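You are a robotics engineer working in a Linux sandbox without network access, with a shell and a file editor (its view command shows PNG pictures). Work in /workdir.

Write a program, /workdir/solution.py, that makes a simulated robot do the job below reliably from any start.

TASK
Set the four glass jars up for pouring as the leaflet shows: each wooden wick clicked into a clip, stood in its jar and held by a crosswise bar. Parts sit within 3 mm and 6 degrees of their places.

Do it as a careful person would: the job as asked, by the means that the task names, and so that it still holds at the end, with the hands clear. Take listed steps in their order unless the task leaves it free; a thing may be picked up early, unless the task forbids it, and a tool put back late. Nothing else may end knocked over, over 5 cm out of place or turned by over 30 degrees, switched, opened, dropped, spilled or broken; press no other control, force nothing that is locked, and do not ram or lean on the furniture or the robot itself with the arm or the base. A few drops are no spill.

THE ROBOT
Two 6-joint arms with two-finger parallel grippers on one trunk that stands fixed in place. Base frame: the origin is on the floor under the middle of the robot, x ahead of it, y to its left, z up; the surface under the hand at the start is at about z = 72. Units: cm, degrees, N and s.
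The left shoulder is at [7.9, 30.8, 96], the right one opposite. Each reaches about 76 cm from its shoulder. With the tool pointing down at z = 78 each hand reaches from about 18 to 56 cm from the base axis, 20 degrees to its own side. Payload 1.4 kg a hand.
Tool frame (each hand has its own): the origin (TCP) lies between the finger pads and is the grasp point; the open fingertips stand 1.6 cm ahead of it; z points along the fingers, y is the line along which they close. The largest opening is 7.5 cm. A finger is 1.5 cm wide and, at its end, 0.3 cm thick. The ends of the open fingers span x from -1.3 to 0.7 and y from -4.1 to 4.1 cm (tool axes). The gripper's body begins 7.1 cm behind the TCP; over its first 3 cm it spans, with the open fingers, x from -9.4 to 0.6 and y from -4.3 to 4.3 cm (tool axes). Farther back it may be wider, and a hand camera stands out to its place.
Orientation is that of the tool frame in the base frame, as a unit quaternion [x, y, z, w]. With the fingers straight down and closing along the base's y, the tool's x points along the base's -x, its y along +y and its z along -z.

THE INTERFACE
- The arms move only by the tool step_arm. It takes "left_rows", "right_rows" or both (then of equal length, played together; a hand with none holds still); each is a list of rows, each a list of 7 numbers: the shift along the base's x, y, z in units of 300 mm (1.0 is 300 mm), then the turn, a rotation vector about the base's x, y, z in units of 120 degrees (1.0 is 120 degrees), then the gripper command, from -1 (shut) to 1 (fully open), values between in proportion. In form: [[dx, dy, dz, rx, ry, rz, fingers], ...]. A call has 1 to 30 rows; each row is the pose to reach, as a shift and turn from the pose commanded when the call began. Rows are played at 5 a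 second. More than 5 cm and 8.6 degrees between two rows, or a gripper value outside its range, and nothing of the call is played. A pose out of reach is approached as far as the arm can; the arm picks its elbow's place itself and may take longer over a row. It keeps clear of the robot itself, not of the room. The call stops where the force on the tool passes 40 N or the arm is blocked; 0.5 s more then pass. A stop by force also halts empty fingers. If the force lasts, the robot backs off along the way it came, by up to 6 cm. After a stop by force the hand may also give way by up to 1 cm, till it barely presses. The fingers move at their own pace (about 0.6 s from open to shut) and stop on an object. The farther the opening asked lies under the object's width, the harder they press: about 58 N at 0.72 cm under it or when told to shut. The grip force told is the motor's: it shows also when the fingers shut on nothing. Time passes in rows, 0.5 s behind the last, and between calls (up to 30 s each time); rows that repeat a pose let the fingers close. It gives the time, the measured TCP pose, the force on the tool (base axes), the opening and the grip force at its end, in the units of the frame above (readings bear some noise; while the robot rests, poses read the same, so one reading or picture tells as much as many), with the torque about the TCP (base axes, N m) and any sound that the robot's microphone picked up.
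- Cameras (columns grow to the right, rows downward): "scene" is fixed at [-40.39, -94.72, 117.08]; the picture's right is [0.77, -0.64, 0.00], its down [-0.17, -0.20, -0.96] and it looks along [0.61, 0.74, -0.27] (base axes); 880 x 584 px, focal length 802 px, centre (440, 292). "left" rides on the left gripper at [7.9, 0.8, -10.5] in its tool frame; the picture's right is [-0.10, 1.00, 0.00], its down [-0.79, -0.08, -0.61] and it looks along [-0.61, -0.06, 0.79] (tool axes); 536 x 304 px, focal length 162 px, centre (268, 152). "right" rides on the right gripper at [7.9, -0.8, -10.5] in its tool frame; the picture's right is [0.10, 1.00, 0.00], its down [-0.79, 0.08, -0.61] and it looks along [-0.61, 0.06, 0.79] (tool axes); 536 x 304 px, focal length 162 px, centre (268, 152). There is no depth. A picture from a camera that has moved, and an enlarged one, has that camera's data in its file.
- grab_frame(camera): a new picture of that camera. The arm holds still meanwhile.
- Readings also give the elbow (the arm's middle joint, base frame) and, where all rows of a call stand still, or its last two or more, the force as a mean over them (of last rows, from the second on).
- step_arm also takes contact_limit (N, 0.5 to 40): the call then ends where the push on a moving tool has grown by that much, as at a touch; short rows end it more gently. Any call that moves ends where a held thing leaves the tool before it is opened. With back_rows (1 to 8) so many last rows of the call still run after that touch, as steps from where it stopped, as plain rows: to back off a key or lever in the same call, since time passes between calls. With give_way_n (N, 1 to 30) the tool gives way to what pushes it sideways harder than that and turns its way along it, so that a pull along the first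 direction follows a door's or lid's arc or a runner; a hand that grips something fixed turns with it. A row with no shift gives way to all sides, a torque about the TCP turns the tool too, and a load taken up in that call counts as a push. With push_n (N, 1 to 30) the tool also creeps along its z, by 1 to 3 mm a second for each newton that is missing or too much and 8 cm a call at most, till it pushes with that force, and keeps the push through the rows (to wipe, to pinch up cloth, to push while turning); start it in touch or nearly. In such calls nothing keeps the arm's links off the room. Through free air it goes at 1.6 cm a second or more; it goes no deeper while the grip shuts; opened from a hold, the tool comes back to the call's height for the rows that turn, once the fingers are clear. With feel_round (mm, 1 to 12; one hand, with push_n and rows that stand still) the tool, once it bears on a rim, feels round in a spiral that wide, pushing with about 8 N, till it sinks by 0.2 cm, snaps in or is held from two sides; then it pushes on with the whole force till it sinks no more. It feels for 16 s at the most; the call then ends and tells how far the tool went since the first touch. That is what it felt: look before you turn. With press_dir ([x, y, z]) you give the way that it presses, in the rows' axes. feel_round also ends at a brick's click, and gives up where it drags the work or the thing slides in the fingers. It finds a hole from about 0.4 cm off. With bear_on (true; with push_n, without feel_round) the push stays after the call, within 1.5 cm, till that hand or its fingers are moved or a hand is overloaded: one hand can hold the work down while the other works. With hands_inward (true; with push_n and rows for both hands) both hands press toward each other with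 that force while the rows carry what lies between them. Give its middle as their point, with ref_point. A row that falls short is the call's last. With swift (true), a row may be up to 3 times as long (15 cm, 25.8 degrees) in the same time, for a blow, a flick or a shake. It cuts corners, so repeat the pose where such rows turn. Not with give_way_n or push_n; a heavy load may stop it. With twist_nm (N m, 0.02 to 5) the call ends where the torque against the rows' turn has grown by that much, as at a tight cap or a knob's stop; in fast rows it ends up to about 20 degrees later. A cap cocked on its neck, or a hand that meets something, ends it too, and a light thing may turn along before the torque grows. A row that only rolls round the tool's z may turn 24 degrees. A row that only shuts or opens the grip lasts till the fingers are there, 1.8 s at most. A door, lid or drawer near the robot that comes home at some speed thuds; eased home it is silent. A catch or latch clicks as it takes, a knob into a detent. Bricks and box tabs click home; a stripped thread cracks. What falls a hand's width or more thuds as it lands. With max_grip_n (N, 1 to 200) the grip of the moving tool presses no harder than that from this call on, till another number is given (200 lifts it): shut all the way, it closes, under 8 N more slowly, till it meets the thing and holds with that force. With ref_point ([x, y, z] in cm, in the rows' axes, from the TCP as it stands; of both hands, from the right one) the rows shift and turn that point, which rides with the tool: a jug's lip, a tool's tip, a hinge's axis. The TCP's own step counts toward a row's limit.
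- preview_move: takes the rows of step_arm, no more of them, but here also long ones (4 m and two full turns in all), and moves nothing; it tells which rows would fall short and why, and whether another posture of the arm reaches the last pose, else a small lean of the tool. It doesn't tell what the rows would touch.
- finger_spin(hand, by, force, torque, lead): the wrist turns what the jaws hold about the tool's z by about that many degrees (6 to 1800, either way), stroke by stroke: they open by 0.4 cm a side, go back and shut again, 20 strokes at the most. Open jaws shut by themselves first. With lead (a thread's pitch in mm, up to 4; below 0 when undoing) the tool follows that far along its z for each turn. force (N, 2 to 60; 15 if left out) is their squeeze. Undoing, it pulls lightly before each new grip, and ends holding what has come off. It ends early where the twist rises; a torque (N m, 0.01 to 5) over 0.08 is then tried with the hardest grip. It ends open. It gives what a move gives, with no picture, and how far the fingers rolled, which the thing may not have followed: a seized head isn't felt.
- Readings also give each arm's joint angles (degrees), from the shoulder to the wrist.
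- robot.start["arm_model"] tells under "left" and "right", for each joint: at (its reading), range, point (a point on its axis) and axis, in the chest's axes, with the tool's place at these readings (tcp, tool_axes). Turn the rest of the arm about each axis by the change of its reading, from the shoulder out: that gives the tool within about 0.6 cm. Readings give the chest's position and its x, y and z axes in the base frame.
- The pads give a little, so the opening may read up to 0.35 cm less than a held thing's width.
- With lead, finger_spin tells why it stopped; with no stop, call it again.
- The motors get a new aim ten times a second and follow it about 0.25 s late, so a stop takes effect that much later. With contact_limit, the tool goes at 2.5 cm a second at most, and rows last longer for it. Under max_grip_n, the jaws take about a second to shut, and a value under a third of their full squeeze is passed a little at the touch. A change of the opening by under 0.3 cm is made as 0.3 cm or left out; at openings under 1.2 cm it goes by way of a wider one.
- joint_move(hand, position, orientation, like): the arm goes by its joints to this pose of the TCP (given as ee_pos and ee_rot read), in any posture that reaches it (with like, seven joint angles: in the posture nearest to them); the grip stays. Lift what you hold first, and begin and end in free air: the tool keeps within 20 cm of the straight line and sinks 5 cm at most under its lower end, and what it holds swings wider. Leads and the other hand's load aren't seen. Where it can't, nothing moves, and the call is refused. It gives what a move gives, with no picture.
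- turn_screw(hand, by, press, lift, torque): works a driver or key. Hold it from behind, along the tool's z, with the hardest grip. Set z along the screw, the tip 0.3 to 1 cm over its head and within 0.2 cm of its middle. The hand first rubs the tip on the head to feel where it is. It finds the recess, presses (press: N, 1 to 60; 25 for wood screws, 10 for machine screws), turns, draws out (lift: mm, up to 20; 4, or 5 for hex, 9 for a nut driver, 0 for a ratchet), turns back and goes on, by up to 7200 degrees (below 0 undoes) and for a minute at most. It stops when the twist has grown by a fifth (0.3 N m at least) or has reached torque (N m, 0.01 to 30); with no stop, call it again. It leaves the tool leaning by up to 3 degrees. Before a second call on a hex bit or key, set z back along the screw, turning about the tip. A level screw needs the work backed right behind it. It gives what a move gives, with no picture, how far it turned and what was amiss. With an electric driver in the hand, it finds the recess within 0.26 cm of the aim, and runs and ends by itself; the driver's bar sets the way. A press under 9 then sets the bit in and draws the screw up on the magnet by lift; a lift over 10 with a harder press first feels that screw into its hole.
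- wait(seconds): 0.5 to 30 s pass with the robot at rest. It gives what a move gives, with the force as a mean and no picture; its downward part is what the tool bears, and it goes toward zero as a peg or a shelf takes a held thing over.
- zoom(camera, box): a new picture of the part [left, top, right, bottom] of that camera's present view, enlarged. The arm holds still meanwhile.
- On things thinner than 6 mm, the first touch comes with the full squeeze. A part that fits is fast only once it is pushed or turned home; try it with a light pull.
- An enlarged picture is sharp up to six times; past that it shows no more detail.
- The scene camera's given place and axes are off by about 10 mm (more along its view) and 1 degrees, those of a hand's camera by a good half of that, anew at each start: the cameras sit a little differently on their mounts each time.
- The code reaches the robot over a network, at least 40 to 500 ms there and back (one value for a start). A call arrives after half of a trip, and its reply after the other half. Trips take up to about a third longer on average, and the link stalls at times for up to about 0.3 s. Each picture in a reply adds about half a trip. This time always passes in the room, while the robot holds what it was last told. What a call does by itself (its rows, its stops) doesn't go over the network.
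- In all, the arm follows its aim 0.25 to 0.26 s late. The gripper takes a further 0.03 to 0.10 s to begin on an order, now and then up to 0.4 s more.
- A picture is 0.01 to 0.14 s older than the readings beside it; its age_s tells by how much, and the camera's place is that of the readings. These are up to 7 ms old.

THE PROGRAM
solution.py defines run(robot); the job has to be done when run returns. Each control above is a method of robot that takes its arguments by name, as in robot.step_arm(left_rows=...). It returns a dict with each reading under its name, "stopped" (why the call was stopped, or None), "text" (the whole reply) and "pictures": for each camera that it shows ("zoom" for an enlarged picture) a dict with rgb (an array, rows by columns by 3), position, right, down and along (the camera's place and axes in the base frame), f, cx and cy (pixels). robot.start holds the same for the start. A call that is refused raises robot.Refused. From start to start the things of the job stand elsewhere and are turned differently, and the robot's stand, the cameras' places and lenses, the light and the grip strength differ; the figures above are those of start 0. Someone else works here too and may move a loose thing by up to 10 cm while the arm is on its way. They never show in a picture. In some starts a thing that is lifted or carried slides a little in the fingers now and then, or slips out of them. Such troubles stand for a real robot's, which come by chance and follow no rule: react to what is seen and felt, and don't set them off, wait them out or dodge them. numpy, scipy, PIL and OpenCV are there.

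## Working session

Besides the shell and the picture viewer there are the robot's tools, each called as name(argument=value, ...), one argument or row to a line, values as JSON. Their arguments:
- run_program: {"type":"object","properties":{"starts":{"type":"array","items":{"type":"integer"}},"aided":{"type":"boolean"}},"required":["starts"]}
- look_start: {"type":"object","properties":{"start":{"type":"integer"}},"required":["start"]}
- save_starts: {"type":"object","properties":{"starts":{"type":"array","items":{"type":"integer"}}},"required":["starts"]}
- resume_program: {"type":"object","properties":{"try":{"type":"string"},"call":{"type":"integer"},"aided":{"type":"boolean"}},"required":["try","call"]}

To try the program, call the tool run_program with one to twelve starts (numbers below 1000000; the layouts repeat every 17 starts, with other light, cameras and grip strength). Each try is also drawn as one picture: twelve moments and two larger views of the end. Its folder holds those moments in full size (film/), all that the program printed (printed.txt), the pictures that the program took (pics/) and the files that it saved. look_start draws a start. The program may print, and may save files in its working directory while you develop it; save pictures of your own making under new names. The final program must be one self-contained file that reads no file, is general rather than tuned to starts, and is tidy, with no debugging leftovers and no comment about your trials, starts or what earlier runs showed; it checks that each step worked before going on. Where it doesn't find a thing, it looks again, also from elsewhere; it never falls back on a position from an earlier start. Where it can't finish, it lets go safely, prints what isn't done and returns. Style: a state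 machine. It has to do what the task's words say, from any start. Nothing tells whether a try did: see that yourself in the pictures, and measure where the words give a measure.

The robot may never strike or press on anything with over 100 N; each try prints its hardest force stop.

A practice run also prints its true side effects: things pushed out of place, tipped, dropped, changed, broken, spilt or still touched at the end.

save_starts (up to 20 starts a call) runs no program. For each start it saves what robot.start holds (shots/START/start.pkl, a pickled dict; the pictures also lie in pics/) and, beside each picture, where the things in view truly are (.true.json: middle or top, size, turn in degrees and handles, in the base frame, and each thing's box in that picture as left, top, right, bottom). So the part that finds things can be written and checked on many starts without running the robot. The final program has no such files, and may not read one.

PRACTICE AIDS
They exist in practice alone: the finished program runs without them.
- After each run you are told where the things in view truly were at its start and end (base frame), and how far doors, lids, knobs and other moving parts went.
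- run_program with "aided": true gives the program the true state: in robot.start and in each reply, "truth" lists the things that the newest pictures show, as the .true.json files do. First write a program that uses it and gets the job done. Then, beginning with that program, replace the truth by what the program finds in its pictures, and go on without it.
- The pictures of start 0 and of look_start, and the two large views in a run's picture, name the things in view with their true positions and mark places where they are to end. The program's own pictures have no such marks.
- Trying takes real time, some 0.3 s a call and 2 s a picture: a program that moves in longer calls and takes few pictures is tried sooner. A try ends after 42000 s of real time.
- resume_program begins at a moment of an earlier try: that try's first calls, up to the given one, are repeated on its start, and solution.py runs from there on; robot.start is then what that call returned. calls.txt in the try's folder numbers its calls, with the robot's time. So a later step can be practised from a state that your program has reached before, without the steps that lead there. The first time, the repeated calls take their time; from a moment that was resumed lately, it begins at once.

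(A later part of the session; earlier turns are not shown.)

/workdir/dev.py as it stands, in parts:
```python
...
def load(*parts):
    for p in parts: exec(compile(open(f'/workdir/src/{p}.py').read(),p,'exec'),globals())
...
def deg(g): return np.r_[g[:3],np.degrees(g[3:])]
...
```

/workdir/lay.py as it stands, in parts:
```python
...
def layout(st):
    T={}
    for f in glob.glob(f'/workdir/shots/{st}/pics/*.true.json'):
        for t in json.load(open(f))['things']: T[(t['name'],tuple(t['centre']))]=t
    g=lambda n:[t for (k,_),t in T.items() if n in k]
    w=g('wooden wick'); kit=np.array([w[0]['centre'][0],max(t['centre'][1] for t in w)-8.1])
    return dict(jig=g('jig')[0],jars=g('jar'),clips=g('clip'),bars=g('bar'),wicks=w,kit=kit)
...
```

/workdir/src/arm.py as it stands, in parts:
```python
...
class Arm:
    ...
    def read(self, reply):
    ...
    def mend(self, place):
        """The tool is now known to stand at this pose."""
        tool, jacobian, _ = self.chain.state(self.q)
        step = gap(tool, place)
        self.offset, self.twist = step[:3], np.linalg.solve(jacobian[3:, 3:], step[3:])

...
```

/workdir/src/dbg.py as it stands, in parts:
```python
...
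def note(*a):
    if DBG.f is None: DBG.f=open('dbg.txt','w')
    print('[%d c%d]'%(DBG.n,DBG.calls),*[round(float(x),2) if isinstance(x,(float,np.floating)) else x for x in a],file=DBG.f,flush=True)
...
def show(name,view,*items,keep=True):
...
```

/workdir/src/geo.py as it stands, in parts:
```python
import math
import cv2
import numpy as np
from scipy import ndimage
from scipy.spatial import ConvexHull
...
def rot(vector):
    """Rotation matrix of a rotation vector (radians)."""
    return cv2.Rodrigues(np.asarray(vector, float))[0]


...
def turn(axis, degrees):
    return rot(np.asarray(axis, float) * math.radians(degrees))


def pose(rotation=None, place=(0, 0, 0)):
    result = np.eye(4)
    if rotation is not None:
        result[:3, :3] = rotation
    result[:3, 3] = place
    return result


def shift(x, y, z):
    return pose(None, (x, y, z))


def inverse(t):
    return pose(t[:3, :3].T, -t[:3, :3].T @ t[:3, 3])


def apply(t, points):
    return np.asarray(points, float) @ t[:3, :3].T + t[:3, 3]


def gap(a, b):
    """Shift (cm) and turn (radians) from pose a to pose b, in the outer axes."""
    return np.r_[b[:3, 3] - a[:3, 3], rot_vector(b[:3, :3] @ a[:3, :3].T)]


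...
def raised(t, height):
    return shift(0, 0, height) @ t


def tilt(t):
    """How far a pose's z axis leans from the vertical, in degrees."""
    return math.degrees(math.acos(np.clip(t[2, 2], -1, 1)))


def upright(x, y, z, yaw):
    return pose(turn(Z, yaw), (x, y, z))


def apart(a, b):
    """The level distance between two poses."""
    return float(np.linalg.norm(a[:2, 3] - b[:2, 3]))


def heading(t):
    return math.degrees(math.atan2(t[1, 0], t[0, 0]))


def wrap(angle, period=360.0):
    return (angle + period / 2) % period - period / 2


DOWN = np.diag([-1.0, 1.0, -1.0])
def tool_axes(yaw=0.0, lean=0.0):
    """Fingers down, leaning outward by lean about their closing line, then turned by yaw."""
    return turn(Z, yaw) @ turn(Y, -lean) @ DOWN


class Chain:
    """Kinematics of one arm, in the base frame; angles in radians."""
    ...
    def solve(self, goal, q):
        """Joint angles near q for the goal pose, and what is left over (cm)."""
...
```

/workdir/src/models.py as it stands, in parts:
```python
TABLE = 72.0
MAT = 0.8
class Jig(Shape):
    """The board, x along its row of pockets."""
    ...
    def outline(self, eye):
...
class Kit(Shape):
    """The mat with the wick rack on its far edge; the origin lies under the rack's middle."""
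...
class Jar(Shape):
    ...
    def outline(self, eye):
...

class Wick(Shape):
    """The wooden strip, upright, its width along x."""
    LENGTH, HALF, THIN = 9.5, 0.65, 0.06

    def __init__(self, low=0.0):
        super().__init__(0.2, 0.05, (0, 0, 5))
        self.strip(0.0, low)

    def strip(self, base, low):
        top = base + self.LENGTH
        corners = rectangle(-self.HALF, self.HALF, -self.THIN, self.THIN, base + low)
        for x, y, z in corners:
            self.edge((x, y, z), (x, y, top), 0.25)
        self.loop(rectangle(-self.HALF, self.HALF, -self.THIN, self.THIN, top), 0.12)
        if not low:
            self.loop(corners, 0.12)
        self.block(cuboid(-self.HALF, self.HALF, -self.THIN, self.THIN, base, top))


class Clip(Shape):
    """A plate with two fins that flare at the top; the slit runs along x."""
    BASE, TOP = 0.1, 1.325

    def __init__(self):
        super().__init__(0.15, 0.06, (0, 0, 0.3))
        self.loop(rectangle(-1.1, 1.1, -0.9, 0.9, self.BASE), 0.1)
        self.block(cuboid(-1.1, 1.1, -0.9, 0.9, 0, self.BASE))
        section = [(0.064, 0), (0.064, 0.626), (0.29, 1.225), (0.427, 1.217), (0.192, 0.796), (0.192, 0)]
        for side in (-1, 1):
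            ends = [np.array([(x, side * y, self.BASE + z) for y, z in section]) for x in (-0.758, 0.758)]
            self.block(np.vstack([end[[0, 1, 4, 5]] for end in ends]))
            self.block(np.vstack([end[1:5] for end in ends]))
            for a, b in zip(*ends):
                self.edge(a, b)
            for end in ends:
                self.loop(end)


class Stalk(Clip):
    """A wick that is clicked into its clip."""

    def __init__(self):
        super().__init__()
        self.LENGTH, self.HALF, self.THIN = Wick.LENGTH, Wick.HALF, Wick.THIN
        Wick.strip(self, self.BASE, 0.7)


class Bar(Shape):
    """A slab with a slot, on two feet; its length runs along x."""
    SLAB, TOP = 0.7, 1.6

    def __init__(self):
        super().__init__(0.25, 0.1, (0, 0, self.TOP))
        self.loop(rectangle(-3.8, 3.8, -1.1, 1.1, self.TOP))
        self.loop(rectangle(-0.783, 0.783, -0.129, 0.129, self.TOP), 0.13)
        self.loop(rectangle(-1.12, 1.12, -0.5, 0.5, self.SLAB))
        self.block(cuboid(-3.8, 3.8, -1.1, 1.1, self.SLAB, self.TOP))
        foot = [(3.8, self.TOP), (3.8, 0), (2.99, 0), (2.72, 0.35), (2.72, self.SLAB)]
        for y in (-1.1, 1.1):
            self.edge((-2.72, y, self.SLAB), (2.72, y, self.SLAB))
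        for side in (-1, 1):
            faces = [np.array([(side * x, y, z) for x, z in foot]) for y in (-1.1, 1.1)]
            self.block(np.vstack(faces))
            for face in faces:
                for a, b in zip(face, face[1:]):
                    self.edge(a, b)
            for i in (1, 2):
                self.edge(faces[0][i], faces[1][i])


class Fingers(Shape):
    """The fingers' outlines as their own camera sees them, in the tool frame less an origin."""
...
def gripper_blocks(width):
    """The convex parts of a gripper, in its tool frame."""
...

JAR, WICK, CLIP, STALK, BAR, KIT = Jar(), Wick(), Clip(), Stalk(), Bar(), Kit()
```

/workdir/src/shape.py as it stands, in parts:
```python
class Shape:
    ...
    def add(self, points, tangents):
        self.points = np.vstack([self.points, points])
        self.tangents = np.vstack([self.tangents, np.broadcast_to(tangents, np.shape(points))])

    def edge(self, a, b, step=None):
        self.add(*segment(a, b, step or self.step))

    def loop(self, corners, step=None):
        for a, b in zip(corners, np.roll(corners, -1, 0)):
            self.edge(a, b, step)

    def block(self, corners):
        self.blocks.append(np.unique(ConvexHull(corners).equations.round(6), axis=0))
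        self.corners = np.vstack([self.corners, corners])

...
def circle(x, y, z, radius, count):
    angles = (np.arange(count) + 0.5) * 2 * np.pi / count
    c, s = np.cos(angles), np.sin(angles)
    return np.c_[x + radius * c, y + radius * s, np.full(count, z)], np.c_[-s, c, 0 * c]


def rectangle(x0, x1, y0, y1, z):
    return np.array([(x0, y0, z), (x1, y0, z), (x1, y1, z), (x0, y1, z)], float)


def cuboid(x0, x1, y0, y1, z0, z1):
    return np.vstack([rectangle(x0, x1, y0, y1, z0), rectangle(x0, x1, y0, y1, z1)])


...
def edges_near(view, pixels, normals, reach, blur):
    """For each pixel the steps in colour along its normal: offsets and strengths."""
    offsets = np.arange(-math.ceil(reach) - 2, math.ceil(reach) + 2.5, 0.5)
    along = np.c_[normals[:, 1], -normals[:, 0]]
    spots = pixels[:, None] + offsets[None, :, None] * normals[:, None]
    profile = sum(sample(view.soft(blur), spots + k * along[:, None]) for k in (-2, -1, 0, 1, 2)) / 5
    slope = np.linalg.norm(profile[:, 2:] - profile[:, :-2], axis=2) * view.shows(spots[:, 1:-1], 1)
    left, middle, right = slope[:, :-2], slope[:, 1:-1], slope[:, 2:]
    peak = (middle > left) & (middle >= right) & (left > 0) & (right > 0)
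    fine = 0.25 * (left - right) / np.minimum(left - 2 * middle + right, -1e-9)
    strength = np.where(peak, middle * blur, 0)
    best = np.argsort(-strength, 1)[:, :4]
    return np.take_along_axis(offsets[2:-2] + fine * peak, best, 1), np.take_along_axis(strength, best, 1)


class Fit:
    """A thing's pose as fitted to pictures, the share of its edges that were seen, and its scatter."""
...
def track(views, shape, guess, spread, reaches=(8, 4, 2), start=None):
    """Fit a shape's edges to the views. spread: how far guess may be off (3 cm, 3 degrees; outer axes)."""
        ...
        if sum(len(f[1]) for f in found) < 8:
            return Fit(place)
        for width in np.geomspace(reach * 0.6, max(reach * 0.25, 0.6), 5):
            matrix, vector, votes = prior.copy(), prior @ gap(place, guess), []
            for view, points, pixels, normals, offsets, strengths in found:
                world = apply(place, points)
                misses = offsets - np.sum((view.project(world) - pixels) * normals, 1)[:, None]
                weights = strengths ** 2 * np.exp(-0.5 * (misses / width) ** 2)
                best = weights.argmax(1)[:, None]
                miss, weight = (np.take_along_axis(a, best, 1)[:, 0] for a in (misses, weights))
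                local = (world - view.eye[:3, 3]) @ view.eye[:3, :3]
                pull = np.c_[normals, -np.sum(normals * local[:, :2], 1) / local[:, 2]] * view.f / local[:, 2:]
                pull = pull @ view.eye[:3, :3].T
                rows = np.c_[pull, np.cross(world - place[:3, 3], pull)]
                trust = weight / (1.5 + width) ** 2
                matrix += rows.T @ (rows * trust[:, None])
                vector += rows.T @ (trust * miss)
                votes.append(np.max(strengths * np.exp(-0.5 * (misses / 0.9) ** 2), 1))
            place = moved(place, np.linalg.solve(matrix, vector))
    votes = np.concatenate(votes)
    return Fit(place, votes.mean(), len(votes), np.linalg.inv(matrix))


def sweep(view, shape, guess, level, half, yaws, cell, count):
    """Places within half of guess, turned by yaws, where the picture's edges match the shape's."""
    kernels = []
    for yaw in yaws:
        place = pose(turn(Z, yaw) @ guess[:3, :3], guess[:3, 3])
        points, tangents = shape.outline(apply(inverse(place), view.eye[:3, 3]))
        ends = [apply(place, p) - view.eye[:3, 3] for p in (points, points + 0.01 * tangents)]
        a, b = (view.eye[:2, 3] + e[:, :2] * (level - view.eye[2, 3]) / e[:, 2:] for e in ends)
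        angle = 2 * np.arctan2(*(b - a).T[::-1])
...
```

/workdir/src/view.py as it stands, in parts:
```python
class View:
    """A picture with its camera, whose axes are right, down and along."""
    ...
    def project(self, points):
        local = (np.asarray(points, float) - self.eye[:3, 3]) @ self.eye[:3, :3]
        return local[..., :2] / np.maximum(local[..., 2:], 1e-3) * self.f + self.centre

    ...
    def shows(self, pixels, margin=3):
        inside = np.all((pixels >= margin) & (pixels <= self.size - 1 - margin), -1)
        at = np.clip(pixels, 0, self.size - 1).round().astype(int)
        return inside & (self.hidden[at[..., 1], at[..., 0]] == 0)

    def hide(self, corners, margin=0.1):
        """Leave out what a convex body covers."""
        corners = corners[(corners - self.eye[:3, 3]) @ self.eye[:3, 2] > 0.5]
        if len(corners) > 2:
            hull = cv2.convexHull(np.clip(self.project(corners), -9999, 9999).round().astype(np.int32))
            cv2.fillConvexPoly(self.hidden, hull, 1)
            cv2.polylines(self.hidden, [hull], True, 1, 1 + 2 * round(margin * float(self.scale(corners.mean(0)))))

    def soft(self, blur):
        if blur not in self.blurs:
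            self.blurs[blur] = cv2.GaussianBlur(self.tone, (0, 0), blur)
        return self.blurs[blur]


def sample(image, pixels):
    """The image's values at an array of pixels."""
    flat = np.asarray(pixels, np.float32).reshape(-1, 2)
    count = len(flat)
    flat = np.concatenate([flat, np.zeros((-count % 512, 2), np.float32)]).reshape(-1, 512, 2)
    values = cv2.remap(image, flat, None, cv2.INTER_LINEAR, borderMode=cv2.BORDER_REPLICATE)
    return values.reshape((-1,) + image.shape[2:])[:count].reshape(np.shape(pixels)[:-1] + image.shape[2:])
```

```bash
cd /workdir && python3 - <<'E'
s=open('/workdir/src/models.py').read()
a=s.index('class Wick(Shape):'); b=s.index('class Clip(Shape):')
s=s[:a]+'''class Wick(Shape):
    """The wooden strip from some height up; it stands upright with its width along x."""
    LENGTH, HALF, THIN = 9.5, 0.65, 0.06

    def __init__(self, low=0.0):
        super().__init__(0.2, 0.05, (0, 0, (low + self.LENGTH) / 2))
        corners = rectangle(-self.HALF, self.HALF, -self.THIN, self.THIN, low)
        for x, y, z in corners:
            self.edge((x, y, z), (x, y, self.LENGTH), 0.25)
        self.loop(rectangle(-self.HALF, self.HALF, -self.THIN, self.THIN, self.LENGTH), 0.12)
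        if not low:
            self.loop(corners, 0.12)
        self.block(cuboid(-self.HALF, self.HALF, -self.THIN, self.THIN, low, self.LENGTH))


'''+s[b:]
a=s.index('class Stalk(Clip):'); b=s.index('class Bar(Shape):')
s=s[:a]+'''class Stalk(Clip):
    """A wick that is clicked into its clip."""
    HEIGHT = Clip.BASE + Wick.LENGTH

    def __init__(self):
        super().__init__()
        wick = Wick(0.7)
        self.add(wick.points + self.BASE * Z, wick.tangents)
        self.block(cuboid(-Wick.HALF, Wick.HALF, -Wick.THIN, Wick.THIN, self.BASE, self.HEIGHT))


'''+s[b:]
s=s[:s.index('JAR, WICK, CLIP')]
s+='''def hand_points(width):
    """Points all over a gripper, its camera and its wrist, in the tool frame."""
    points = []
    for z in (1.5, 0.6, -0.5, -1.6, -2.8, -4.2, -5.6):
        far, thick = np.interp(-z, [-1.62, 1.19, 5.34], [-0.6, -2.7, -5.4]), np.interp(-z, [-1.62, 1.19, 5.34], [0.25, 0.75, 2.5])
        points += [(x, side * (width / 2 + thick), z) for x in np.linspace(far, 0.65, 3) for side in (-1, 1)]
    points += [(x, y, z) for x in np.linspace(-9.4, 0.6, 5) for y in (-4.8, -2.4, 0, 2.4, 4.8) for z in (-7.1, -10.1)]
    points += [(x, y, -11.5) for x in (3, 5) for y in (-1.5, 1.5)]
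    points += [(x, y, z) for x in (6.4, 8.2, 10) for y in (-2.6, 0, 2.6) for z in (-9.3, -13.3)]
    return np.vstack([points] + [circle(0, 0, z, 4, 8)[0] for z in (-14, -19)])


@dataclass(eq=False)
class Kind:
    """How one sort of thing is seen and handled. Lengths in cm, in the thing's own frame."""
    name: str
    shape: Shape
    bulk: tuple                 # half length, half width, rounding and height
    spread: tuple               # how far a pose that was seen before may be off
    turns: tuple = (0, 180)     # turns about its z that leave it the same
    hold: float = 0.0           # height of the grip
    pad: float = 0.0            # where on the fingers, ahead of the TCP
    width: float = 0.0
    opening: float = 0.0
    force: float = 200.0
    hover: float = 0.0          # how far over the grip the fingers are clear of it
    seat: float = 0.0           # height of its place over a pocket's floor
    entry: float = 0.0          # how far over that place it first meets something

    def grasp(self, yaw, lean):
        axes = tool_axes(yaw, lean)
        return pose(axes, self.hold * Z - self.pad * axes[:, 2])


JAR = Kind("jar", Jar(), (0, 0, 2.8, 6.8), (1, 1, 0.7, 2.5, 2.5, 0.01), tuple(range(0, 360, 20)),
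           hold=5.3, width=5.6, opening=7.3, force=30, hover=4.8, entry=1.7)
WICK = Kind("wick", Wick(), (0.65, 0, 0.5, 9.5), (0.15, 0.3, 0.1, 1.5, 1.5, 1.5),
            hold=8.9, width=0.1, opening=2.4, hover=3.8)
CLIP = Kind("clip", Clip(), (1.1, 0.9, 0, 1.3), (1, 1, 0.4, 5, 5, 5),
            hold=1.3, pad=0.9, width=1.2, opening=2.9, force=20, hover=3.0)
STALK = Kind("clipped wick", Stalk(), (0.65, 0.3, 0.5, 9.6), (1, 1, 0.3, 2, 2, 4),
             hold=9.0, width=0.1, opening=2.4, hover=3.8, seat=Jar.FLOOR, entry=Jar.HEIGHT - Jar.FLOOR)
BAR = Kind("bar", Bar(), (3.8, 1.1, 0, 1.6), (1, 1, 0.5, 5, 5, 4),
           hold=1.25, pad=0.9, width=2.2, opening=3.7, force=30, hover=4.6, seat=Jar.HEIGHT - Bar.SLAB, entry=3.45)
JIG = Kind("jig", Jig(), (17.2, 5, 0, Jig.TOP), (2, 2, 1.5, 3, 3, 3))
KIT = Kind("mat", Kit(), (1.62, 10.82, 0, Kit.TOP), (2, 2, 1.5, 3, 3, 3))
'''
open('/workdir/src/models.py','w').write(s)
g=open('/workdir/src/geo.py').read()
g=g.replace("import math\n","import math\nfrom dataclasses import dataclass\n\n")
open('/workdir/src/geo.py','w').write(g)
s=open('/workdir/src/shape.py').read()
a=s.index('def sweep(')
s=s[:a]+'''def sweep(view, shape, guess, half, yaws, cell, count):
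    """Places within half of guess, turned by yaws, where the picture's edges match the shape's."""
    middle, kernels = apply(guess, shape.middle), []
    for yaw in yaws:
        place = pose(turn(Z, yaw) @ guess[:3, :3], guess[:3, 3])
        points, tangents = shape.outline(apply(inverse(place), view.eye[:3, 3]))
        ends = [apply(place, p) - view.eye[:3, 3] for p in (points, points + 0.01 * tangents)]
        a, b = (view.eye[:2, 3] + e[:, :2] * (middle[2] - view.eye[2, 3]) / np.minimum(e[:, 2:], -2) for e in ends)
        angle = 2 * np.arctan2(*(b - a).T[::-1])
        kernels.append((place, np.round((a - middle[:2]) / cell).astype(int), -np.c_[np.cos(angle), np.sin(angle)]))
    size = max(np.abs(k[1]).max() for k in kernels)
    span = np.ceil(np.broadcast_to(half, 2) / cell).astype(int)
    xs, ys = (middle[i] + cell * np.arange(-span[i] - size, span[i] + size + 1) for i in (0, 1))
    pixels = view.project(np.stack(np.broadcast_arrays(xs[None, :], ys[:, None], middle[2]), -1))
    flat = sample(view.soft(float(np.clip(round(0.5 * cell * float(view.scale(middle)), 1), 0.6, 4))), pixels)
    gx, gy = (cv2.Sobel(flat, cv2.CV_32F, *order) / 8 for order in ((1, 0), (0, 1)))
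    power = np.sum(gx * gx + gy * gy, 2)
    field = np.dstack([np.sum(gx * gx - gy * gy, 2), np.sum(2 * gx * gy, 2)]) / (power + 0.04 ** 2)[..., None]
    field = cv2.GaussianBlur((field * view.shows(pixels, 2)[..., None]).astype(np.float32), (0, 0), 0.7)
    scores = []
    for _, cells, weights in kernels:
        kernel = np.zeros((2 * size + 1, 2 * size + 1, 2), np.float32)
        np.add.at(kernel, (cells[:, 1] + size, cells[:, 0] + size), weights / len(cells))
        scores.append(cv2.matchTemplate(field, kernel, cv2.TM_CCORR))
    scores = np.array(scores)
    peaks = np.argwhere(scores == ndimage.maximum_filter(scores, (3, 5, 5)))
    peaks = peaks[np.argsort(-scores[tuple(peaks.T)])[:count]]
    return [Fit(shift((i - span[0]) * cell, (j - span[1]) * cell, 0) @ kernels[k][0], scores[k, j, i])
            for k, j, i in peaks]


def candidates(view, shape, guess, spread, half, yaws=(0,), count=4, cell=None):
    """Fits of a shape within half of guess."""
    scale = float(view.scale(apply(guess, shape.middle)))
    cell = cell or max(shape.cell, 1.2 / scale)
    reach = float(np.clip(2.5 * cell * scale, 5, 12))
    return [track([view], shape, rough.place, spread, (reach, 0.5 * reach + 1, 3, 2))
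            for rough in sweep(view, shape, guess, half, yaws, cell, count)]


def best(fits):
    return max(fits, key=lambda fit: fit.score)


def locate(view, shape, guess, spread, half=0.0, yaws=(0,), count=4):
    """The best fit of a shape at guess or within half of it."""
    fits = [track([view], shape, guess, spread, (10, 6, 3, 2))]
    return best(fits + (candidates(view, shape, guess, spread, half, yaws, count) if half else []))
'''
s=s.replace('''    return Fit(place, votes.mean(), len(votes), np.linalg.inv(matrix))''','''    return Fit(place, votes.sum() / max(len(votes), 0.2 * len(shape.points)), len(votes), np.linalg.inv(matrix))''')
s=s.replace("best = np.argsort(-strength, 1)[:, :4]","order = np.argsort(-strength, 1)[:, :4]").replace("fine * peak, best, 1), np.take_along_axis(strength, best, 1)","fine * peak, order, 1), np.take_along_axis(strength, order, 1)")
s=s.replace("best = weights.argmax(1)[:, None]","nearest = weights.argmax(1)[:, None]").replace("np.take_along_axis(a, best, 1)","np.take_along_axis(a, nearest, 1)")
open('/workdir/src/shape.py','w').write(s)
E
cat > src/hand.py <<'E'


class Hand(Arm):
    """An arm with its camera, and the thing that it holds (load) at a pose in the tool frame (held)."""

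    def __init__(self, robot, side):
        super().__init__(robot, side)
        self.wide = View(robot.start["pictures"][side])
        self.mount = inverse(self.place) @ self.wide.eye
        self.shoulder = self.chain.points[0]
        self.load, self.held = None, None

    def look(self, points=None, margin=1.0, hide=()):
        """A picture, enlarged so that it just holds the points, without the gripper and the bodies to hide."""
        eye = self.place @ self.mount
        if points is None:
            picture = self.robot.grab_frame(camera=self.side)["pictures"][self.side]
        else:
            self.wide.eye, size = eye, self.wide.size
            pixels = self.wide.project(points).reshape(-1, 2)
            pad = margin * float(self.wide.scale(np.reshape(points, (-1, 3)).mean(0)))
            low, high = np.clip(pixels.min(0) - pad, 0, size), np.clip(pixels.max(0) + pad, 0, size)
            half = size / 2 * np.clip(np.max((high - low) / size), 1 / 6, 1)
            middle = np.clip((low + high) / 2, half, size - half)
            box = np.r_[middle - half, middle + half].tolist()
            picture = self.robot.zoom(camera=self.side, box=box)["pictures"]["zoom"]
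        view = View(picture, eye)
        if hide is not None:
            for corners in [apply(self.place, block) for block in gripper_blocks(self.width)] + list(hide):
                view.hide(corners)
        return view

    def calibrate(self):
        """Find how the camera sits on the hand from the outlines of the open fingers."""
        pivot = pose(None, self.mount[:3, 3])
        shape, spread = Fingers(self.width, pivot[:3, 3]), (0.7,) * 6
        views = [self.look(apply(self.place @ pivot, shape.points), 1.0, None)]
        views += [self.look(apply(self.place, (-0.5, side * self.width / 2, 0.0)), 3.2, None) for side in (-1, 1)]
        for view in views:
            view.eye = self.mount
        fits = [track(views[:1], shape, pivot, spread, (12,), shift(x, y, 0) @ pivot)
                for x in np.arange(-1, 1.1, 0.5) for y in np.arange(-1.5, 1.6, 0.5)]
        fits = sorted(fits, key=lambda fit: -fit.score)[:4]
        fit = best([track(views[:1], shape, pivot, spread, (8, 4, 2), fit.place) for fit in fits])
        fit = track(views, shape, pivot, spread, (4, 2, 2), fit.place)
        note('calibrate', self.side, fit.score, deg(gap(pivot, fit.place)))  #D
        if fit.score > 0.5:
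            self.mount = pivot @ inverse(fit.place) @ self.mount
        return fit.score > 0.5

    def level(self, seen, height):
        """A thing seen at this pose stands upright at this height: mend the hand's pose. Gives the thing's."""
        before = self.place
        after = pose(rot(np.cross(seen[:3, 2], Z)) @ before[:3, :3], before[:3, 3])
        thing = after @ inverse(before) @ seen
        self.mend(raised(after, height - thing[2, 3]))
        return upright(*thing[:2, 3], height, heading(thing))

    @property
    def carried(self):
        """The pose of the load."""
        return self.place @ self.held

    def bringing(self, place):
        """The pose of the tool that puts the load at this pose."""
        return place @ inverse(self.held)

    def strain(self, place):
        """How awkward a pose of the tool is for the arm; infinite if it is out of reach."""
        if np.linalg.norm(apply(place, (0, 0, -16.6)) - self.shoulder) > 61:
            return math.inf
        q, left = self.chain.solve(place, Chain.REST)
        room = np.degrees(np.minimum(q - self.chain.limits[:, 0], self.chain.limits[:, 1] - q))
        if left > 0.05 or room.min() < 5 or room[2] < 20:
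            return math.inf
        return float(np.sum((np.maximum(np.array([25, 25, 62, 25, 25, 25]) - room, 0) / 18) ** 2))
E
cat > src/scene.py <<'E'


@dataclass(eq=False)
class Thing:
    kind: Kind
    place: np.ndarray
    pocket: int = None      # where it belongs, once it has been put there
    done: bool = False      # it was seen to sit as it should
    failures: int = 0

    @property
    def corners(self):
        return apply(self.place, self.kind.shape.corners)


def distances(points, place, bulk):
    """How far points lie from a box with rounded upright edges."""
    length, width, rounding, height = bulk
    local = apply(inverse(place), points)
    beside = np.linalg.norm(np.maximum(np.abs(local[:, :2]) - (length, width), 0), axis=1) - rounding
    return np.hypot(np.maximum(beside, 0), np.maximum(np.abs(local[:, 2] - height / 2) - height / 2, 0))


def hull_points(kind):
    """Points all round a thing, in its own frame."""
    length, width, rounding, height = kind.bulk
    ring = circle(0, 0, 0, 1, 12)[0]
    ring = ring * rounding + np.clip(ring * 1.5, -1, 1) * (length, width, 0)
    return np.vstack([ring + z * Z for z in np.linspace(0, height, 2 + int(height / 2.5))])


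class Scene:
    """What is known of the things on the table."""

    def __init__(self):
        self.kit, self.jig, self.things = None, None, []

    def loose(self, kind):
        return [thing for thing in self.things if thing.kind is kind and not thing.done]

    def seated(self, kind, pocket):
        return next((t for t in self.things if t.kind is kind and t.done and t.pocket == pocket), None)

    def seat(self, kind, pocket):
        """Where a thing belongs in a pocket: crosswise to the jig."""
        return self.jig.place @ upright(Jig.POCKETS[pocket], 0, Jig.FLOOR + kind.seat, 90)

    def inset(self, points):
        """How far inside the mat's rim points lie."""
        local = apply(inverse(self.kit.place), points)
        return np.minimum(np.minimum(local[..., 0] - Kit.NEAR, Kit.FAR - local[..., 0]), Kit.SIDE - np.abs(local[..., 1]))

    def ground(self, point):
        return TABLE + MAT * (self.inset(point) > 0)

    def base_near(self, place):
        """The jig or the mat, whichever lies nearer."""
        to_jig = distances(place[None, :3, 3] * (1, 1, 0) + TABLE * Z, self.jig.place, JIG.bulk)[0]
        return self.kit if -self.inset(place[:3, 3]) < to_jig else self.jig

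    def move_base(self, base, place):
        """The jig or the mat has been moved, with all that stands on it."""
        change = place @ inverse(base.place)
        for thing in self.things:
            if thing.pocket is not None if base is self.jig else self.inset(thing.place[:3, 3]) > 0:
                thing.place = change @ thing.place
        base.place = place

    def clearance(self, points, skip=()):
        """How near points come to what stands on the table, or to the leaflet behind the rack."""
        boxes = [(thing.place, thing.kind.bulk) for thing in self.things + [self.kit, self.jig] if thing not in skip]
        boxes.append((self.kit.place @ pose(turn(Y, 15), (6, 9, 0)), (2, 24, 0, 34)))
        return min(distances(points, place, bulk).min() for place, bulk in boxes)


class Planner:
    """Weighs the ways to take and to put a thing: which hand, turned how, leaning how far."""
    LEANS = (20, 12, 28, 35, 3)
    RELAY = 3.0

    def __init__(self, scene, hands):
        self.scene, self.hands = scene, hands

    def effort(self, hand, place, opening, rise, skip):
        """The cost of working at this pose of the tool and coming down to it by rise."""
        room = min(self.scene.clearance(apply(raised(place, z), hand_points(opening)), skip) for z in (0, rise / 2, rise))
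        if room < 0.15:
            return math.inf
        cost = hand.strain(raised(place, rise)) + 2 * max(1.2 - room, 0) ** 2
        return cost if math.isinf(cost) else (cost + hand.strain(place)) / 2

    def grasps(self, hand, thing):
        """(cost, grasp) for each way to take a thing."""
        kind, options = thing.kind, []
        bearing = math.degrees(math.atan2(*(thing.place[:2, 3] - hand.shoulder[:2])[::-1]))
        for yaw in (0, 90, 180, 270) if kind is CLIP else kind.turns:
            aside = abs(wrap(heading(thing.place) + yaw - bearing))
            for lean in self.LEANS if aside < (50 if kind is JAR else 115) else ():
                grasp = kind.grasp(yaw, lean)
                cost = self.effort(hand, thing.place @ grasp, kind.opening, kind.hover, [thing])
                options.append((cost + ((lean - 18) / 20) ** 2, grasp))
        return sorted((option for option in options if option[0] < math.inf), key=lambda option: option[0])

    def putting(self, hand, kind, grasp, target, rise, skip):
        """(cost, target as turned) for the best way to put a thing there."""
        bearing = math.degrees(math.atan2(*(target[:2, 3] - hand.shoulder[:2])[::-1]))
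        options = [(math.inf, target)]
        for yaw in kind.turns:
            place = target @ pose(turn(Z, yaw))
            aside = abs(wrap(heading(place @ grasp) + 180 - bearing))
            if aside < (70 if kind is JAR else 115):
                options.append((self.effort(hand, place @ grasp, kind.width + 1, rise, skip) + (aside / 200) ** 2, place))
        return min(options, key=lambda option: option[0])

    def seating(self, hand, thing, grasp, pocket):
        kind = STALK if thing.kind is WICK else thing.kind
        skip = [thing] + [other for other in self.scene.things if other.done and other.pocket == pocket]
        return self.putting(hand, kind, grasp, self.scene.seat(kind, pocket), kind.entry + 1.5, skip)

    def clicking(self, hand, wick, grasp, clips):
        """(cost, pose of the clip as turned, clip) for the best clip to click a wick into."""
        options = [(math.inf, None, None)]
        for clip in clips:
            cost, place = self.putting(hand, WICK, grasp, clip.place, 3.0, [wick, clip])
            options.append((cost + clip.failures, place, clip))
        return min(options, key=lambda option: option[0])

    def fetching(self, things, pocket, clips=()):
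        """(cost, hand, thing, grasp) for the best way to get one of the things on its way to a pocket."""
        choice = (math.inf, None, None, None)
        for thing in things:
            extra = 2 * thing.failures + apart(thing.place, self.scene.seat(JAR, pocket)) / 25
            for hand in self.hands:
                for cost, grasp in self.grasps(hand, thing):
                    cost += extra
                    if cost < choice[0] and thing.kind is WICK:
                        cost += self.clicking(hand, thing, grasp, clips)[0]
                    if cost < choice[0] and thing.kind is not CLIP:
                        cost += min(self.seating(hand, thing, grasp, pocket)[0], self.RELAY)
                    if cost < choice[0]:
                        choice = (cost, hand, thing, grasp)
        return choice

    def spots(self, thing):
        """Free and level places for a thing: on the mat, or on the table between the mat and the jig's far end."""
        scene, ring = self.scene, hull_points(thing.kind)[:12]
        for x in np.arange(Kit.NEAR + 1.5, -4, 2.0):
            for y in np.arange(-8, 33, 2.5):
                for yaw in (0,) if thing.kind is JAR else (0, -30, -60, -90, 30):
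                    place = scene.kit.place @ upright(x, y, 0, yaw)
                    place[2, 3] = scene.ground(place[:3, 3])
                    points = apply(place, ring)
                    inset = scene.inset(points)
                    level = inset.min() > 0.5 or inset.max() < -1.5
                    if level and apply(inverse(scene.kit.place), points)[:, 0].min() > Kit.NEAR - 0.5:
                        room = scene.clearance(points, [thing])
                        if room > 1.8:
                            yield place, 0.5 * max(3 - room, 0) + 0.4 * (inset.min() < 0)

    def relaying(self, hand, thing, grasp, pocket):
        """(cost, pose) for the best place to set a thing down so that its next step is easy."""
        takers = [other for other in self.hands if other is not hand]
        if thing.kind is CLIP:
            takers = [min(self.hands, key=lambda h: np.linalg.norm(h.shoulder - self.scene.kit.place[:3, 3]))]

        def guess(spot):
            wrists = [(hand, spot[0] @ grasp), (takers[0], spot[0] @ thing.kind.grasp(0, 20))]
            return spot[1] + sum(max(np.linalg.norm(apply(p, (0, 0, -16.6)) - h.shoulder) - 40, 0) ** 2 / 40 for h, p in wrists)

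        choice = (math.inf, None)
        for spot, extra in sorted(self.spots(thing), key=guess)[:24]:
            cost, place = self.putting(hand, thing.kind, grasp, spot, 2.5, [thing])
            cost += extra
            if cost >= choice[0]:
                continue
            before, thing.place = thing.place, spot
            if thing.kind is CLIP:
                cost += self.clicking(takers[0], None, WICK.grasp(0, 20), [thing])[0]
            else:
                cost += min([c + self.seating(takers[0], thing, g, pocket)[0] for c, g in self.grasps(takers[0], thing)[:3]] + [50])
            thing.place = before
            choice = min(choice, (cost, place), key=lambda option: option[0])
        return choice
E
cat > dev_tail.txt <<'E'
E
rm dev_tail.txt
sed -i "s/^load('models','hand')/load('models','hand','scene')\ndef note(*a): pass\ndef show(*a,**k): pass/" dev.py
cat > plan_test.py <<'E'
import sys,time
from dev import *
from lay import layout
class Rb: pass
def world(st):
    l=layout(st); r=Rb(); r.start=pickle.load(open(f'shots/{st}/start.pkl','rb'))
    hands=[Hand(r,'left'),Hand(r,'right')]; sc=Scene()
    sc.kit=Thing(KIT,upright(*l['kit'],72,0)); j=l['jig']; sc.jig=Thing(JIG,upright(*j['centre'][:2],72,wrap(j['yaw']+90,180)-90))
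    for t in l['jars']: sc.things.append(Thing(JAR,upright(*t['centre'][:2],72.4,0)))
    for y in Kit.SLOTS: sc.things.append(Thing(WICK,sc.kit.place@shift(0,y,MAT)))
    for k,n in ((CLIP,'clips'),(BAR,'bars')):
        for t in l[n]: sc.things.append(Thing(k,upright(*t['centre'][:2],sc.ground(np.array(t['centre'])),t['yaw'])))
    return sc,hands
def lean(g): return round(tilt(g@pose(DOWN)))
if __name__=='__main__':
  for st in [int(a) for a in sys.argv[1:]] or range(17):
    sc,hands=world(st); P=Planner(sc,hands); out=[]; t0=time.time()
    for kind,order in ((JAR,(3,2,1,0)),(STALK,(0,1,2,3)),(BAR,(0,1,2,3))):
        for k in order:
            for rep in range(3):
                things=sc.loose(kind) or sc.loose(WICK)
                c,h,th,g=P.fetching(things,k,sc.loose(CLIP))
                if h is None:
                    c,h,th,g=P.fetching(sc.loose(CLIP),k)
                    if h is None: out.append('FAIL'); break
                    c2,p=P.relaying(h,th,g,k); th.place=p; out.append('TIDY%.1f/%.1f'%(c,c2)); continue
                s='%s%s%d:%.1f'%(h.side[0].upper(),th.kind.name[0],lean(g),[x for x,y in P.grasps(h,th) if np.allclose(y,g)][0])
                if th.kind is WICK:
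                    c2,p,clip=P.clicking(h,th,g,sc.loose(CLIP)); sc.things.remove(clip); th.kind=STALK; s+='c%.1f'%c2
                c3,p=P.seating(h,th,g,k)
                if c3<P.RELAY*(1+rep): th.place=p; th.done=True; th.pocket=k; out.append(s+'>%.1f'%c3); break
                c4,p=P.relaying(h,th,g,k)
                if p is None: out.append(s+' NOSPOT'); break
                th.place=p; loc=inverse(sc.kit.place)@p; out.append(s+'~%.1f(%d,%d,%d)'%(c4,loc[0,3],loc[1,3],wrap(heading(loc),180)))
        out.append('\n    ')
    print(st,'%.0fs'%(time.time()-t0),' '.join(out).rstrip())
E
(python3 plan_test.py 0 1 2 3 4 5 6 7 8 > /tmp/p1.txt 2>&1 &  python3 plan_test.py 9 10 11 12 13 14 15 16 > /tmp/p2.txt 2>&1; wait); cat /tmp/p1.txt /tmp/p2.txt
```

```text
0 7s Lj20:0.0>0.0 Lj12:0.2>0.0 Lj20:0.0>0.0 Lj20:0.0>0.0 
     Rw20:0.0c0.0~0.2(-16,9,-30) Lc20:0.0>0.0 Rw20:0.0c0.0~0.2(-16,9,-30) Lc20:0.0>0.0 Rw35:0.7c0.1>0.5 Rw20:0.0c0.0>0.1 
     Lb20:0.0>0.0 Lb28:1.0>0.0 Rb3:0.7~0.1(-12,9,0) Lb20:0.0>0.0 Rb12:1.0>0.1
1 11s Lj28:0.2>0.0 Lj20:0.0>0.0 Lj20:0.0>0.0 Lj20:0.0>0.0 
     Rw28:0.3c0.0~0.7(-18,19,-90) Lc20:0.0>0.0 Rw28:0.2c0.0~0.7(-18,19,-90) Lc20:0.0>0.0 Rw35:0.7c0.1>0.3 Rw28:0.2c0.2>0.0 
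     Lb28:0.3>0.0 Rb12:0.1~1.0(-18,17,-90) Lb20:0.1>0.0 Rb28:0.6>0.7 Rb20:0.1>0.1
2 8s Lj20:0.0>0.0 Lj20:0.0>0.0 Lj20:0.0>0.0 Lj20:0.0>0.0 
     Rw20:0.0c0.0~0.4(-18,22,30) Lc20:0.0>0.0 Rw35:0.7c0.0>0.6 Rw28:0.2c0.0>0.0 Rw20:0.0c0.1>0.0 
     Lb28:1.4>0.2 Rb12:0.2~0.5(-18,27,-90) Lb20:0.0>0.0 Rb20:1.0>0.1 Rb12:0.3>0.0
3 9s Lj20:0.0>0.0 Lj20:0.0>0.0 Lj12:0.3>0.0 Lj3:0.9>0.0 
     Rw20:0.0c0.0~0.6(-18,22,30) Lc12:0.1>0.1 Rw12:0.1c0.0~0.5(-18,19,30) Lc12:0.1>0.0 Rw20:0.0c0.1>0.2 Rw12:0.1c0.4>0.1 
     Lb12:0.1>0.1 Lb20:0.5>0.3 Rb12:2.5>0.3 Rb3:3.2>0.1
4 9s Lj20:0.0>0.0 Lj20:0.0>0.0 Lj20:0.0>0.0 Lj20:0.0>0.0 
     Rw20:0.0c0.0~0.4(-18,22,30) Lc20:0.0>0.0 Rw20:0.0c0.0~0.4(-18,22,30) Lc20:0.0>0.0 Rw28:0.2c0.0>0.4 Rw20:0.0c0.2>0.0 
     Lb20:0.0>0.0 Rb12:0.2~0.5(-18,29,-90) Lb20:0.0>0.0 Rb20:0.4>0.9 Rb12:0.4>0.0
5 8s Lj20:0.0>0.0 Lj20:0.0>0.0 Lj20:0.0>0.0 Lj28:0.3>0.0 
     Lw28:0.3c0.0>0.0 Lw35:1.0c0.0>0.0 Rw20:0.0c0.2~0.4(-16,14,30) Lc20:0.0>0.0 Rw35:0.7c2.7~0.0(-6,9,30) Lc20:0.0>0.0 
     Lb20:0.0>0.0 Lb20:0.0>0.0 Lb20:0.0>0.0 Lb28:0.4>0.0
6 10s Lj20:0.0>0.0 Lj20:0.0>0.0 Lj12:0.1>0.0 Lj20:0.2>0.5 
     Lw35:0.9c0.0>1.9 Rw20:0.0c0.0~0.5(-12,14,30) Lc20:0.0>0.1 Rw28:0.2c0.0~0.5(-10,14,30) Lc20:0.0>0.0 Rw20:0.0c0.1~0.5(-12,14,30) Lc20:0.0>0.1 
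     Lb12:0.1>0.1 Lb20:0.0>0.1 Lb28:0.3>0.0 Lb35:0.8>0.1
7 10s Lj20:0.0>0.2 Lj20:0.0>0.0 Lj20:0.0>0.0 Lj20:0.0>0.0 
     Rw20:0.1c0.0~0.4(-18,17,30) Lc20:0.0>0.0 Rw20:0.0c0.0~0.4(-18,17,30) Lc20:0.0>0.0 Rw35:0.7c0.0>1.1 Rw28:0.2c0.2>0.0 
     Lb20:0.0>0.0 Lb35:2.1>0.0 Rb12:0.5~0.5(-18,22,-90) Lb20:0.0>0.0 Rb20:2.0>0.2
8 9s Lj20:0.0>0.0 Lj20:0.0>0.0 Lj20:0.0>0.0 Lj20:0.0>0.0 
     Rw20:0.1c0.0~0.4(-16,19,30) Lc20:0.0>0.0 Rw20:0.0c0.0~0.4(-16,19,30) Lc20:0.0>0.0 Rw35:0.7c0.1>1.2 Rw28:0.2c1.1>0.1 
     Lb20:0.1>0.0 Lb35:2.1>0.1 Rb12:0.1~0.2(-14,9,0) Lb20:0.2>0.0 Rb20:0.7>0.6
9 9s Lj20:0.0>0.0 Lj12:0.1>0.0 Lj12:0.1>0.0 Lj12:0.1>0.0 
     Lw35:0.8c0.0>1.0 Rw20:0.0c0.0~0.8(-8,2,-30) Lc28:0.3>0.4 Rw35:0.7c0.0>1.5 Rw12:0.1c0.3>0.4 
     Lb12:0.1>0.0 Lb20:0.0>0.1 Lb28:1.3>0.3 Lb35:1.0>0.1
10 11s Lj20:0.0>0.2 Lj20:0.0>0.0 Lj20:0.0>0.0 Lj20:0.0>0.0 
     Rw20:0.0c0.0~0.4(-16,24,30) Lc20:0.0>0.0 Rw20:0.0c0.0~0.4(-16,24,30) Lc20:0.0>0.0 Rw28:0.2c0.0>0.3 Rw20:0.0c0.2>0.0 
     Lb20:0.0>0.0 Rb12:0.1~0.5(-18,29,-90) Lb20:0.0>0.0 Rb20:0.7>1.1 Rb12:0.2>0.1
11 9s Lj20:0.0>0.0 Lj12:0.1>0.0 Lj12:0.1>0.0 Lj12:0.1>0.0 
     Lw28:0.6c0.9>0.7 Rw20:0.0c0.0~0.5(-14,14,30) Lc20:0.0>0.0 Rw35:0.7c0.1>0.6 Rw20:0.0c0.0>0.3 
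     Lb12:0.1>0.0 Lb20:0.0>0.1 Lb28:1.0>0.0 Rb12:1.6>1.1
12 8s Lj12:0.1>0.0 Lj12:0.1>0.0 Lj12:0.1>0.0 Lj20:0.0>0.0 
     Lw20:0.0c0.0>0.0 Lw28:0.3c0.0>0.4 Lw35:1.0c0.0>1.5 Rw20:0.0c0.0~0.1(-14,9,30) Lc12:0.1>0.0 
     Lb20:0.0>0.0 Lb12:0.3>0.0 Lb12:0.1>0.0 Lb28:1.1>0.9
13 11s Lj20:0.0>0.1 Lj20:0.0>0.0 Lj20:0.0>0.0 Lj20:0.0>0.0 
     Rw28:0.2c0.0~0.4(-18,32,30) Lc20:0.0>0.0 Rw20:0.1c0.0~0.4(-18,32,30) Lc20:0.0>0.0 Rw35:0.7c0.0>0.5 Rw20:0.0c0.0>0.1 
     Rb20:0.0~0.6(-18,32,-90) Lb20:0.0>0.0 Rb20:0.0~0.6(-18,32,-90) Lb20:0.0>0.0 Rb35:0.7>0.1 Rb20:0.1>0.1
14 15s Lj20:0.0>0.0 Lj20:0.0>0.0 Lj20:0.0>0.0 Lj20:0.0>0.0 
     Rw28:0.3c0.0~1.2(-18,14,-30) Lc28:0.2>0.0 Rw28:0.2c0.0~1.2(-18,14,-30) Lc28:0.2>0.0 Rw35:0.7c0.2>0.5 Rw28:0.2c0.0>0.0 
     Rb20:0.1~3.6(-14,9,0) Rb20:0.0~3.6(-14,9,0) Rb20:0.0~3.6(-14,9,0) Rb20:0.0~3.6(-14,9,0) Rb20:0.0~3.6(-14,9,0) Rb20:0.0~3.6(-14,9,0) Rb35:1.0>0.1 Rb20:0.0>0.0
15 12s Lj20:0.0>0.0 Lj20:0.0>0.0 Lj20:0.0>0.0 Lj28:0.3>0.0 
     Rw28:0.3c0.0~0.4(-18,14,30) Lc20:0.0>0.0 Rw28:0.6c0.0~0.4(-18,14,30) Lc20:0.0>0.0 Rw35:0.9c0.0~0.4(-18,14,30) Lc20:0.0>0.0 Rw28:0.2c0.1~0.6(-18,14,30) Lc20:0.0>0.2 
     Lb20:0.0>0.0 Lb35:0.9>0.0 Rb20:0.0~0.1(-14,9,0) Lb20:0.1>0.0 Rb35:1.0>1.1
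16 19s Lj20:0.0>0.0 Lj28:0.2>0.0 Lj20:0.0>0.0 Lj35:0.7>0.0 
     Rw28:0.3c0.0~50.0(-6,-3,30) Rc20:0.0~50.0(-6,-3,30) Rc20:0.0~50.0(-6,-3,30) Rc20:0.0~50.0(-6,-3,30) Rc20:0.0~50.0(-6,-3,30) Rc20:0.0~50.0(-6,-3,30) Rc20:0.0~50.0(-6,-3,30) Rc20:0.0~50.0(-6,-3,30) Rc20:0.0~50.0(-6,-3,30) Rc20:0.0~50.0(-6,-3,30) Rc20:0.0~50.0(-6,-3,30) Rc20:0.0~50.0(-6,-3,30) 
     Lb20:0.0>0.0 Lb28:0.2>0.0 Lb35:1.0>0.0 Rb35:0.8>1.6
```

```bash
cd /workdir && cat > /tmp/c.py <<'E'
import sys; sys.path.insert(0,'/workdir')
from plan_test import *
sc,hands=world(16); P=Planner(sc,hands); L,R=hands
print(sc.kit.place[:3,3],sc.jig.place[:3,3])
for k,j in enumerate(sc.loose(JAR)): j.place=sc.seat(JAR,k); j.done=True; j.pocket=k
th=Thing(STALK,sc.kit.place@upright(-6,-3,.8,30)); sc.things.append(th)
for ln in (12,20,28,35): print(ln,P.seating(L,th,STALK.grasp(0,ln),0)[0])
print(P.grasps(L,th))
print([(np.round((inverse(sc.kit.place)@p)[:2,3]).tolist(),round(heading(p))) for p,e in P.spots(th)][::6])
E
python3 /tmp/c.py
```

```text
[59.  -9.4 72. ] [49.3 21.3 72. ]
12 0.005411546001181214
20 0.005111530715168073
28 0.005111530715168073
35 0.005111530715168073
[]
[([-18.0, 30.0], 0), ([-18.0, 32.0], -30), ([-6.0, -8.0], -60), ([-4.0, 14.0], -90)]
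```

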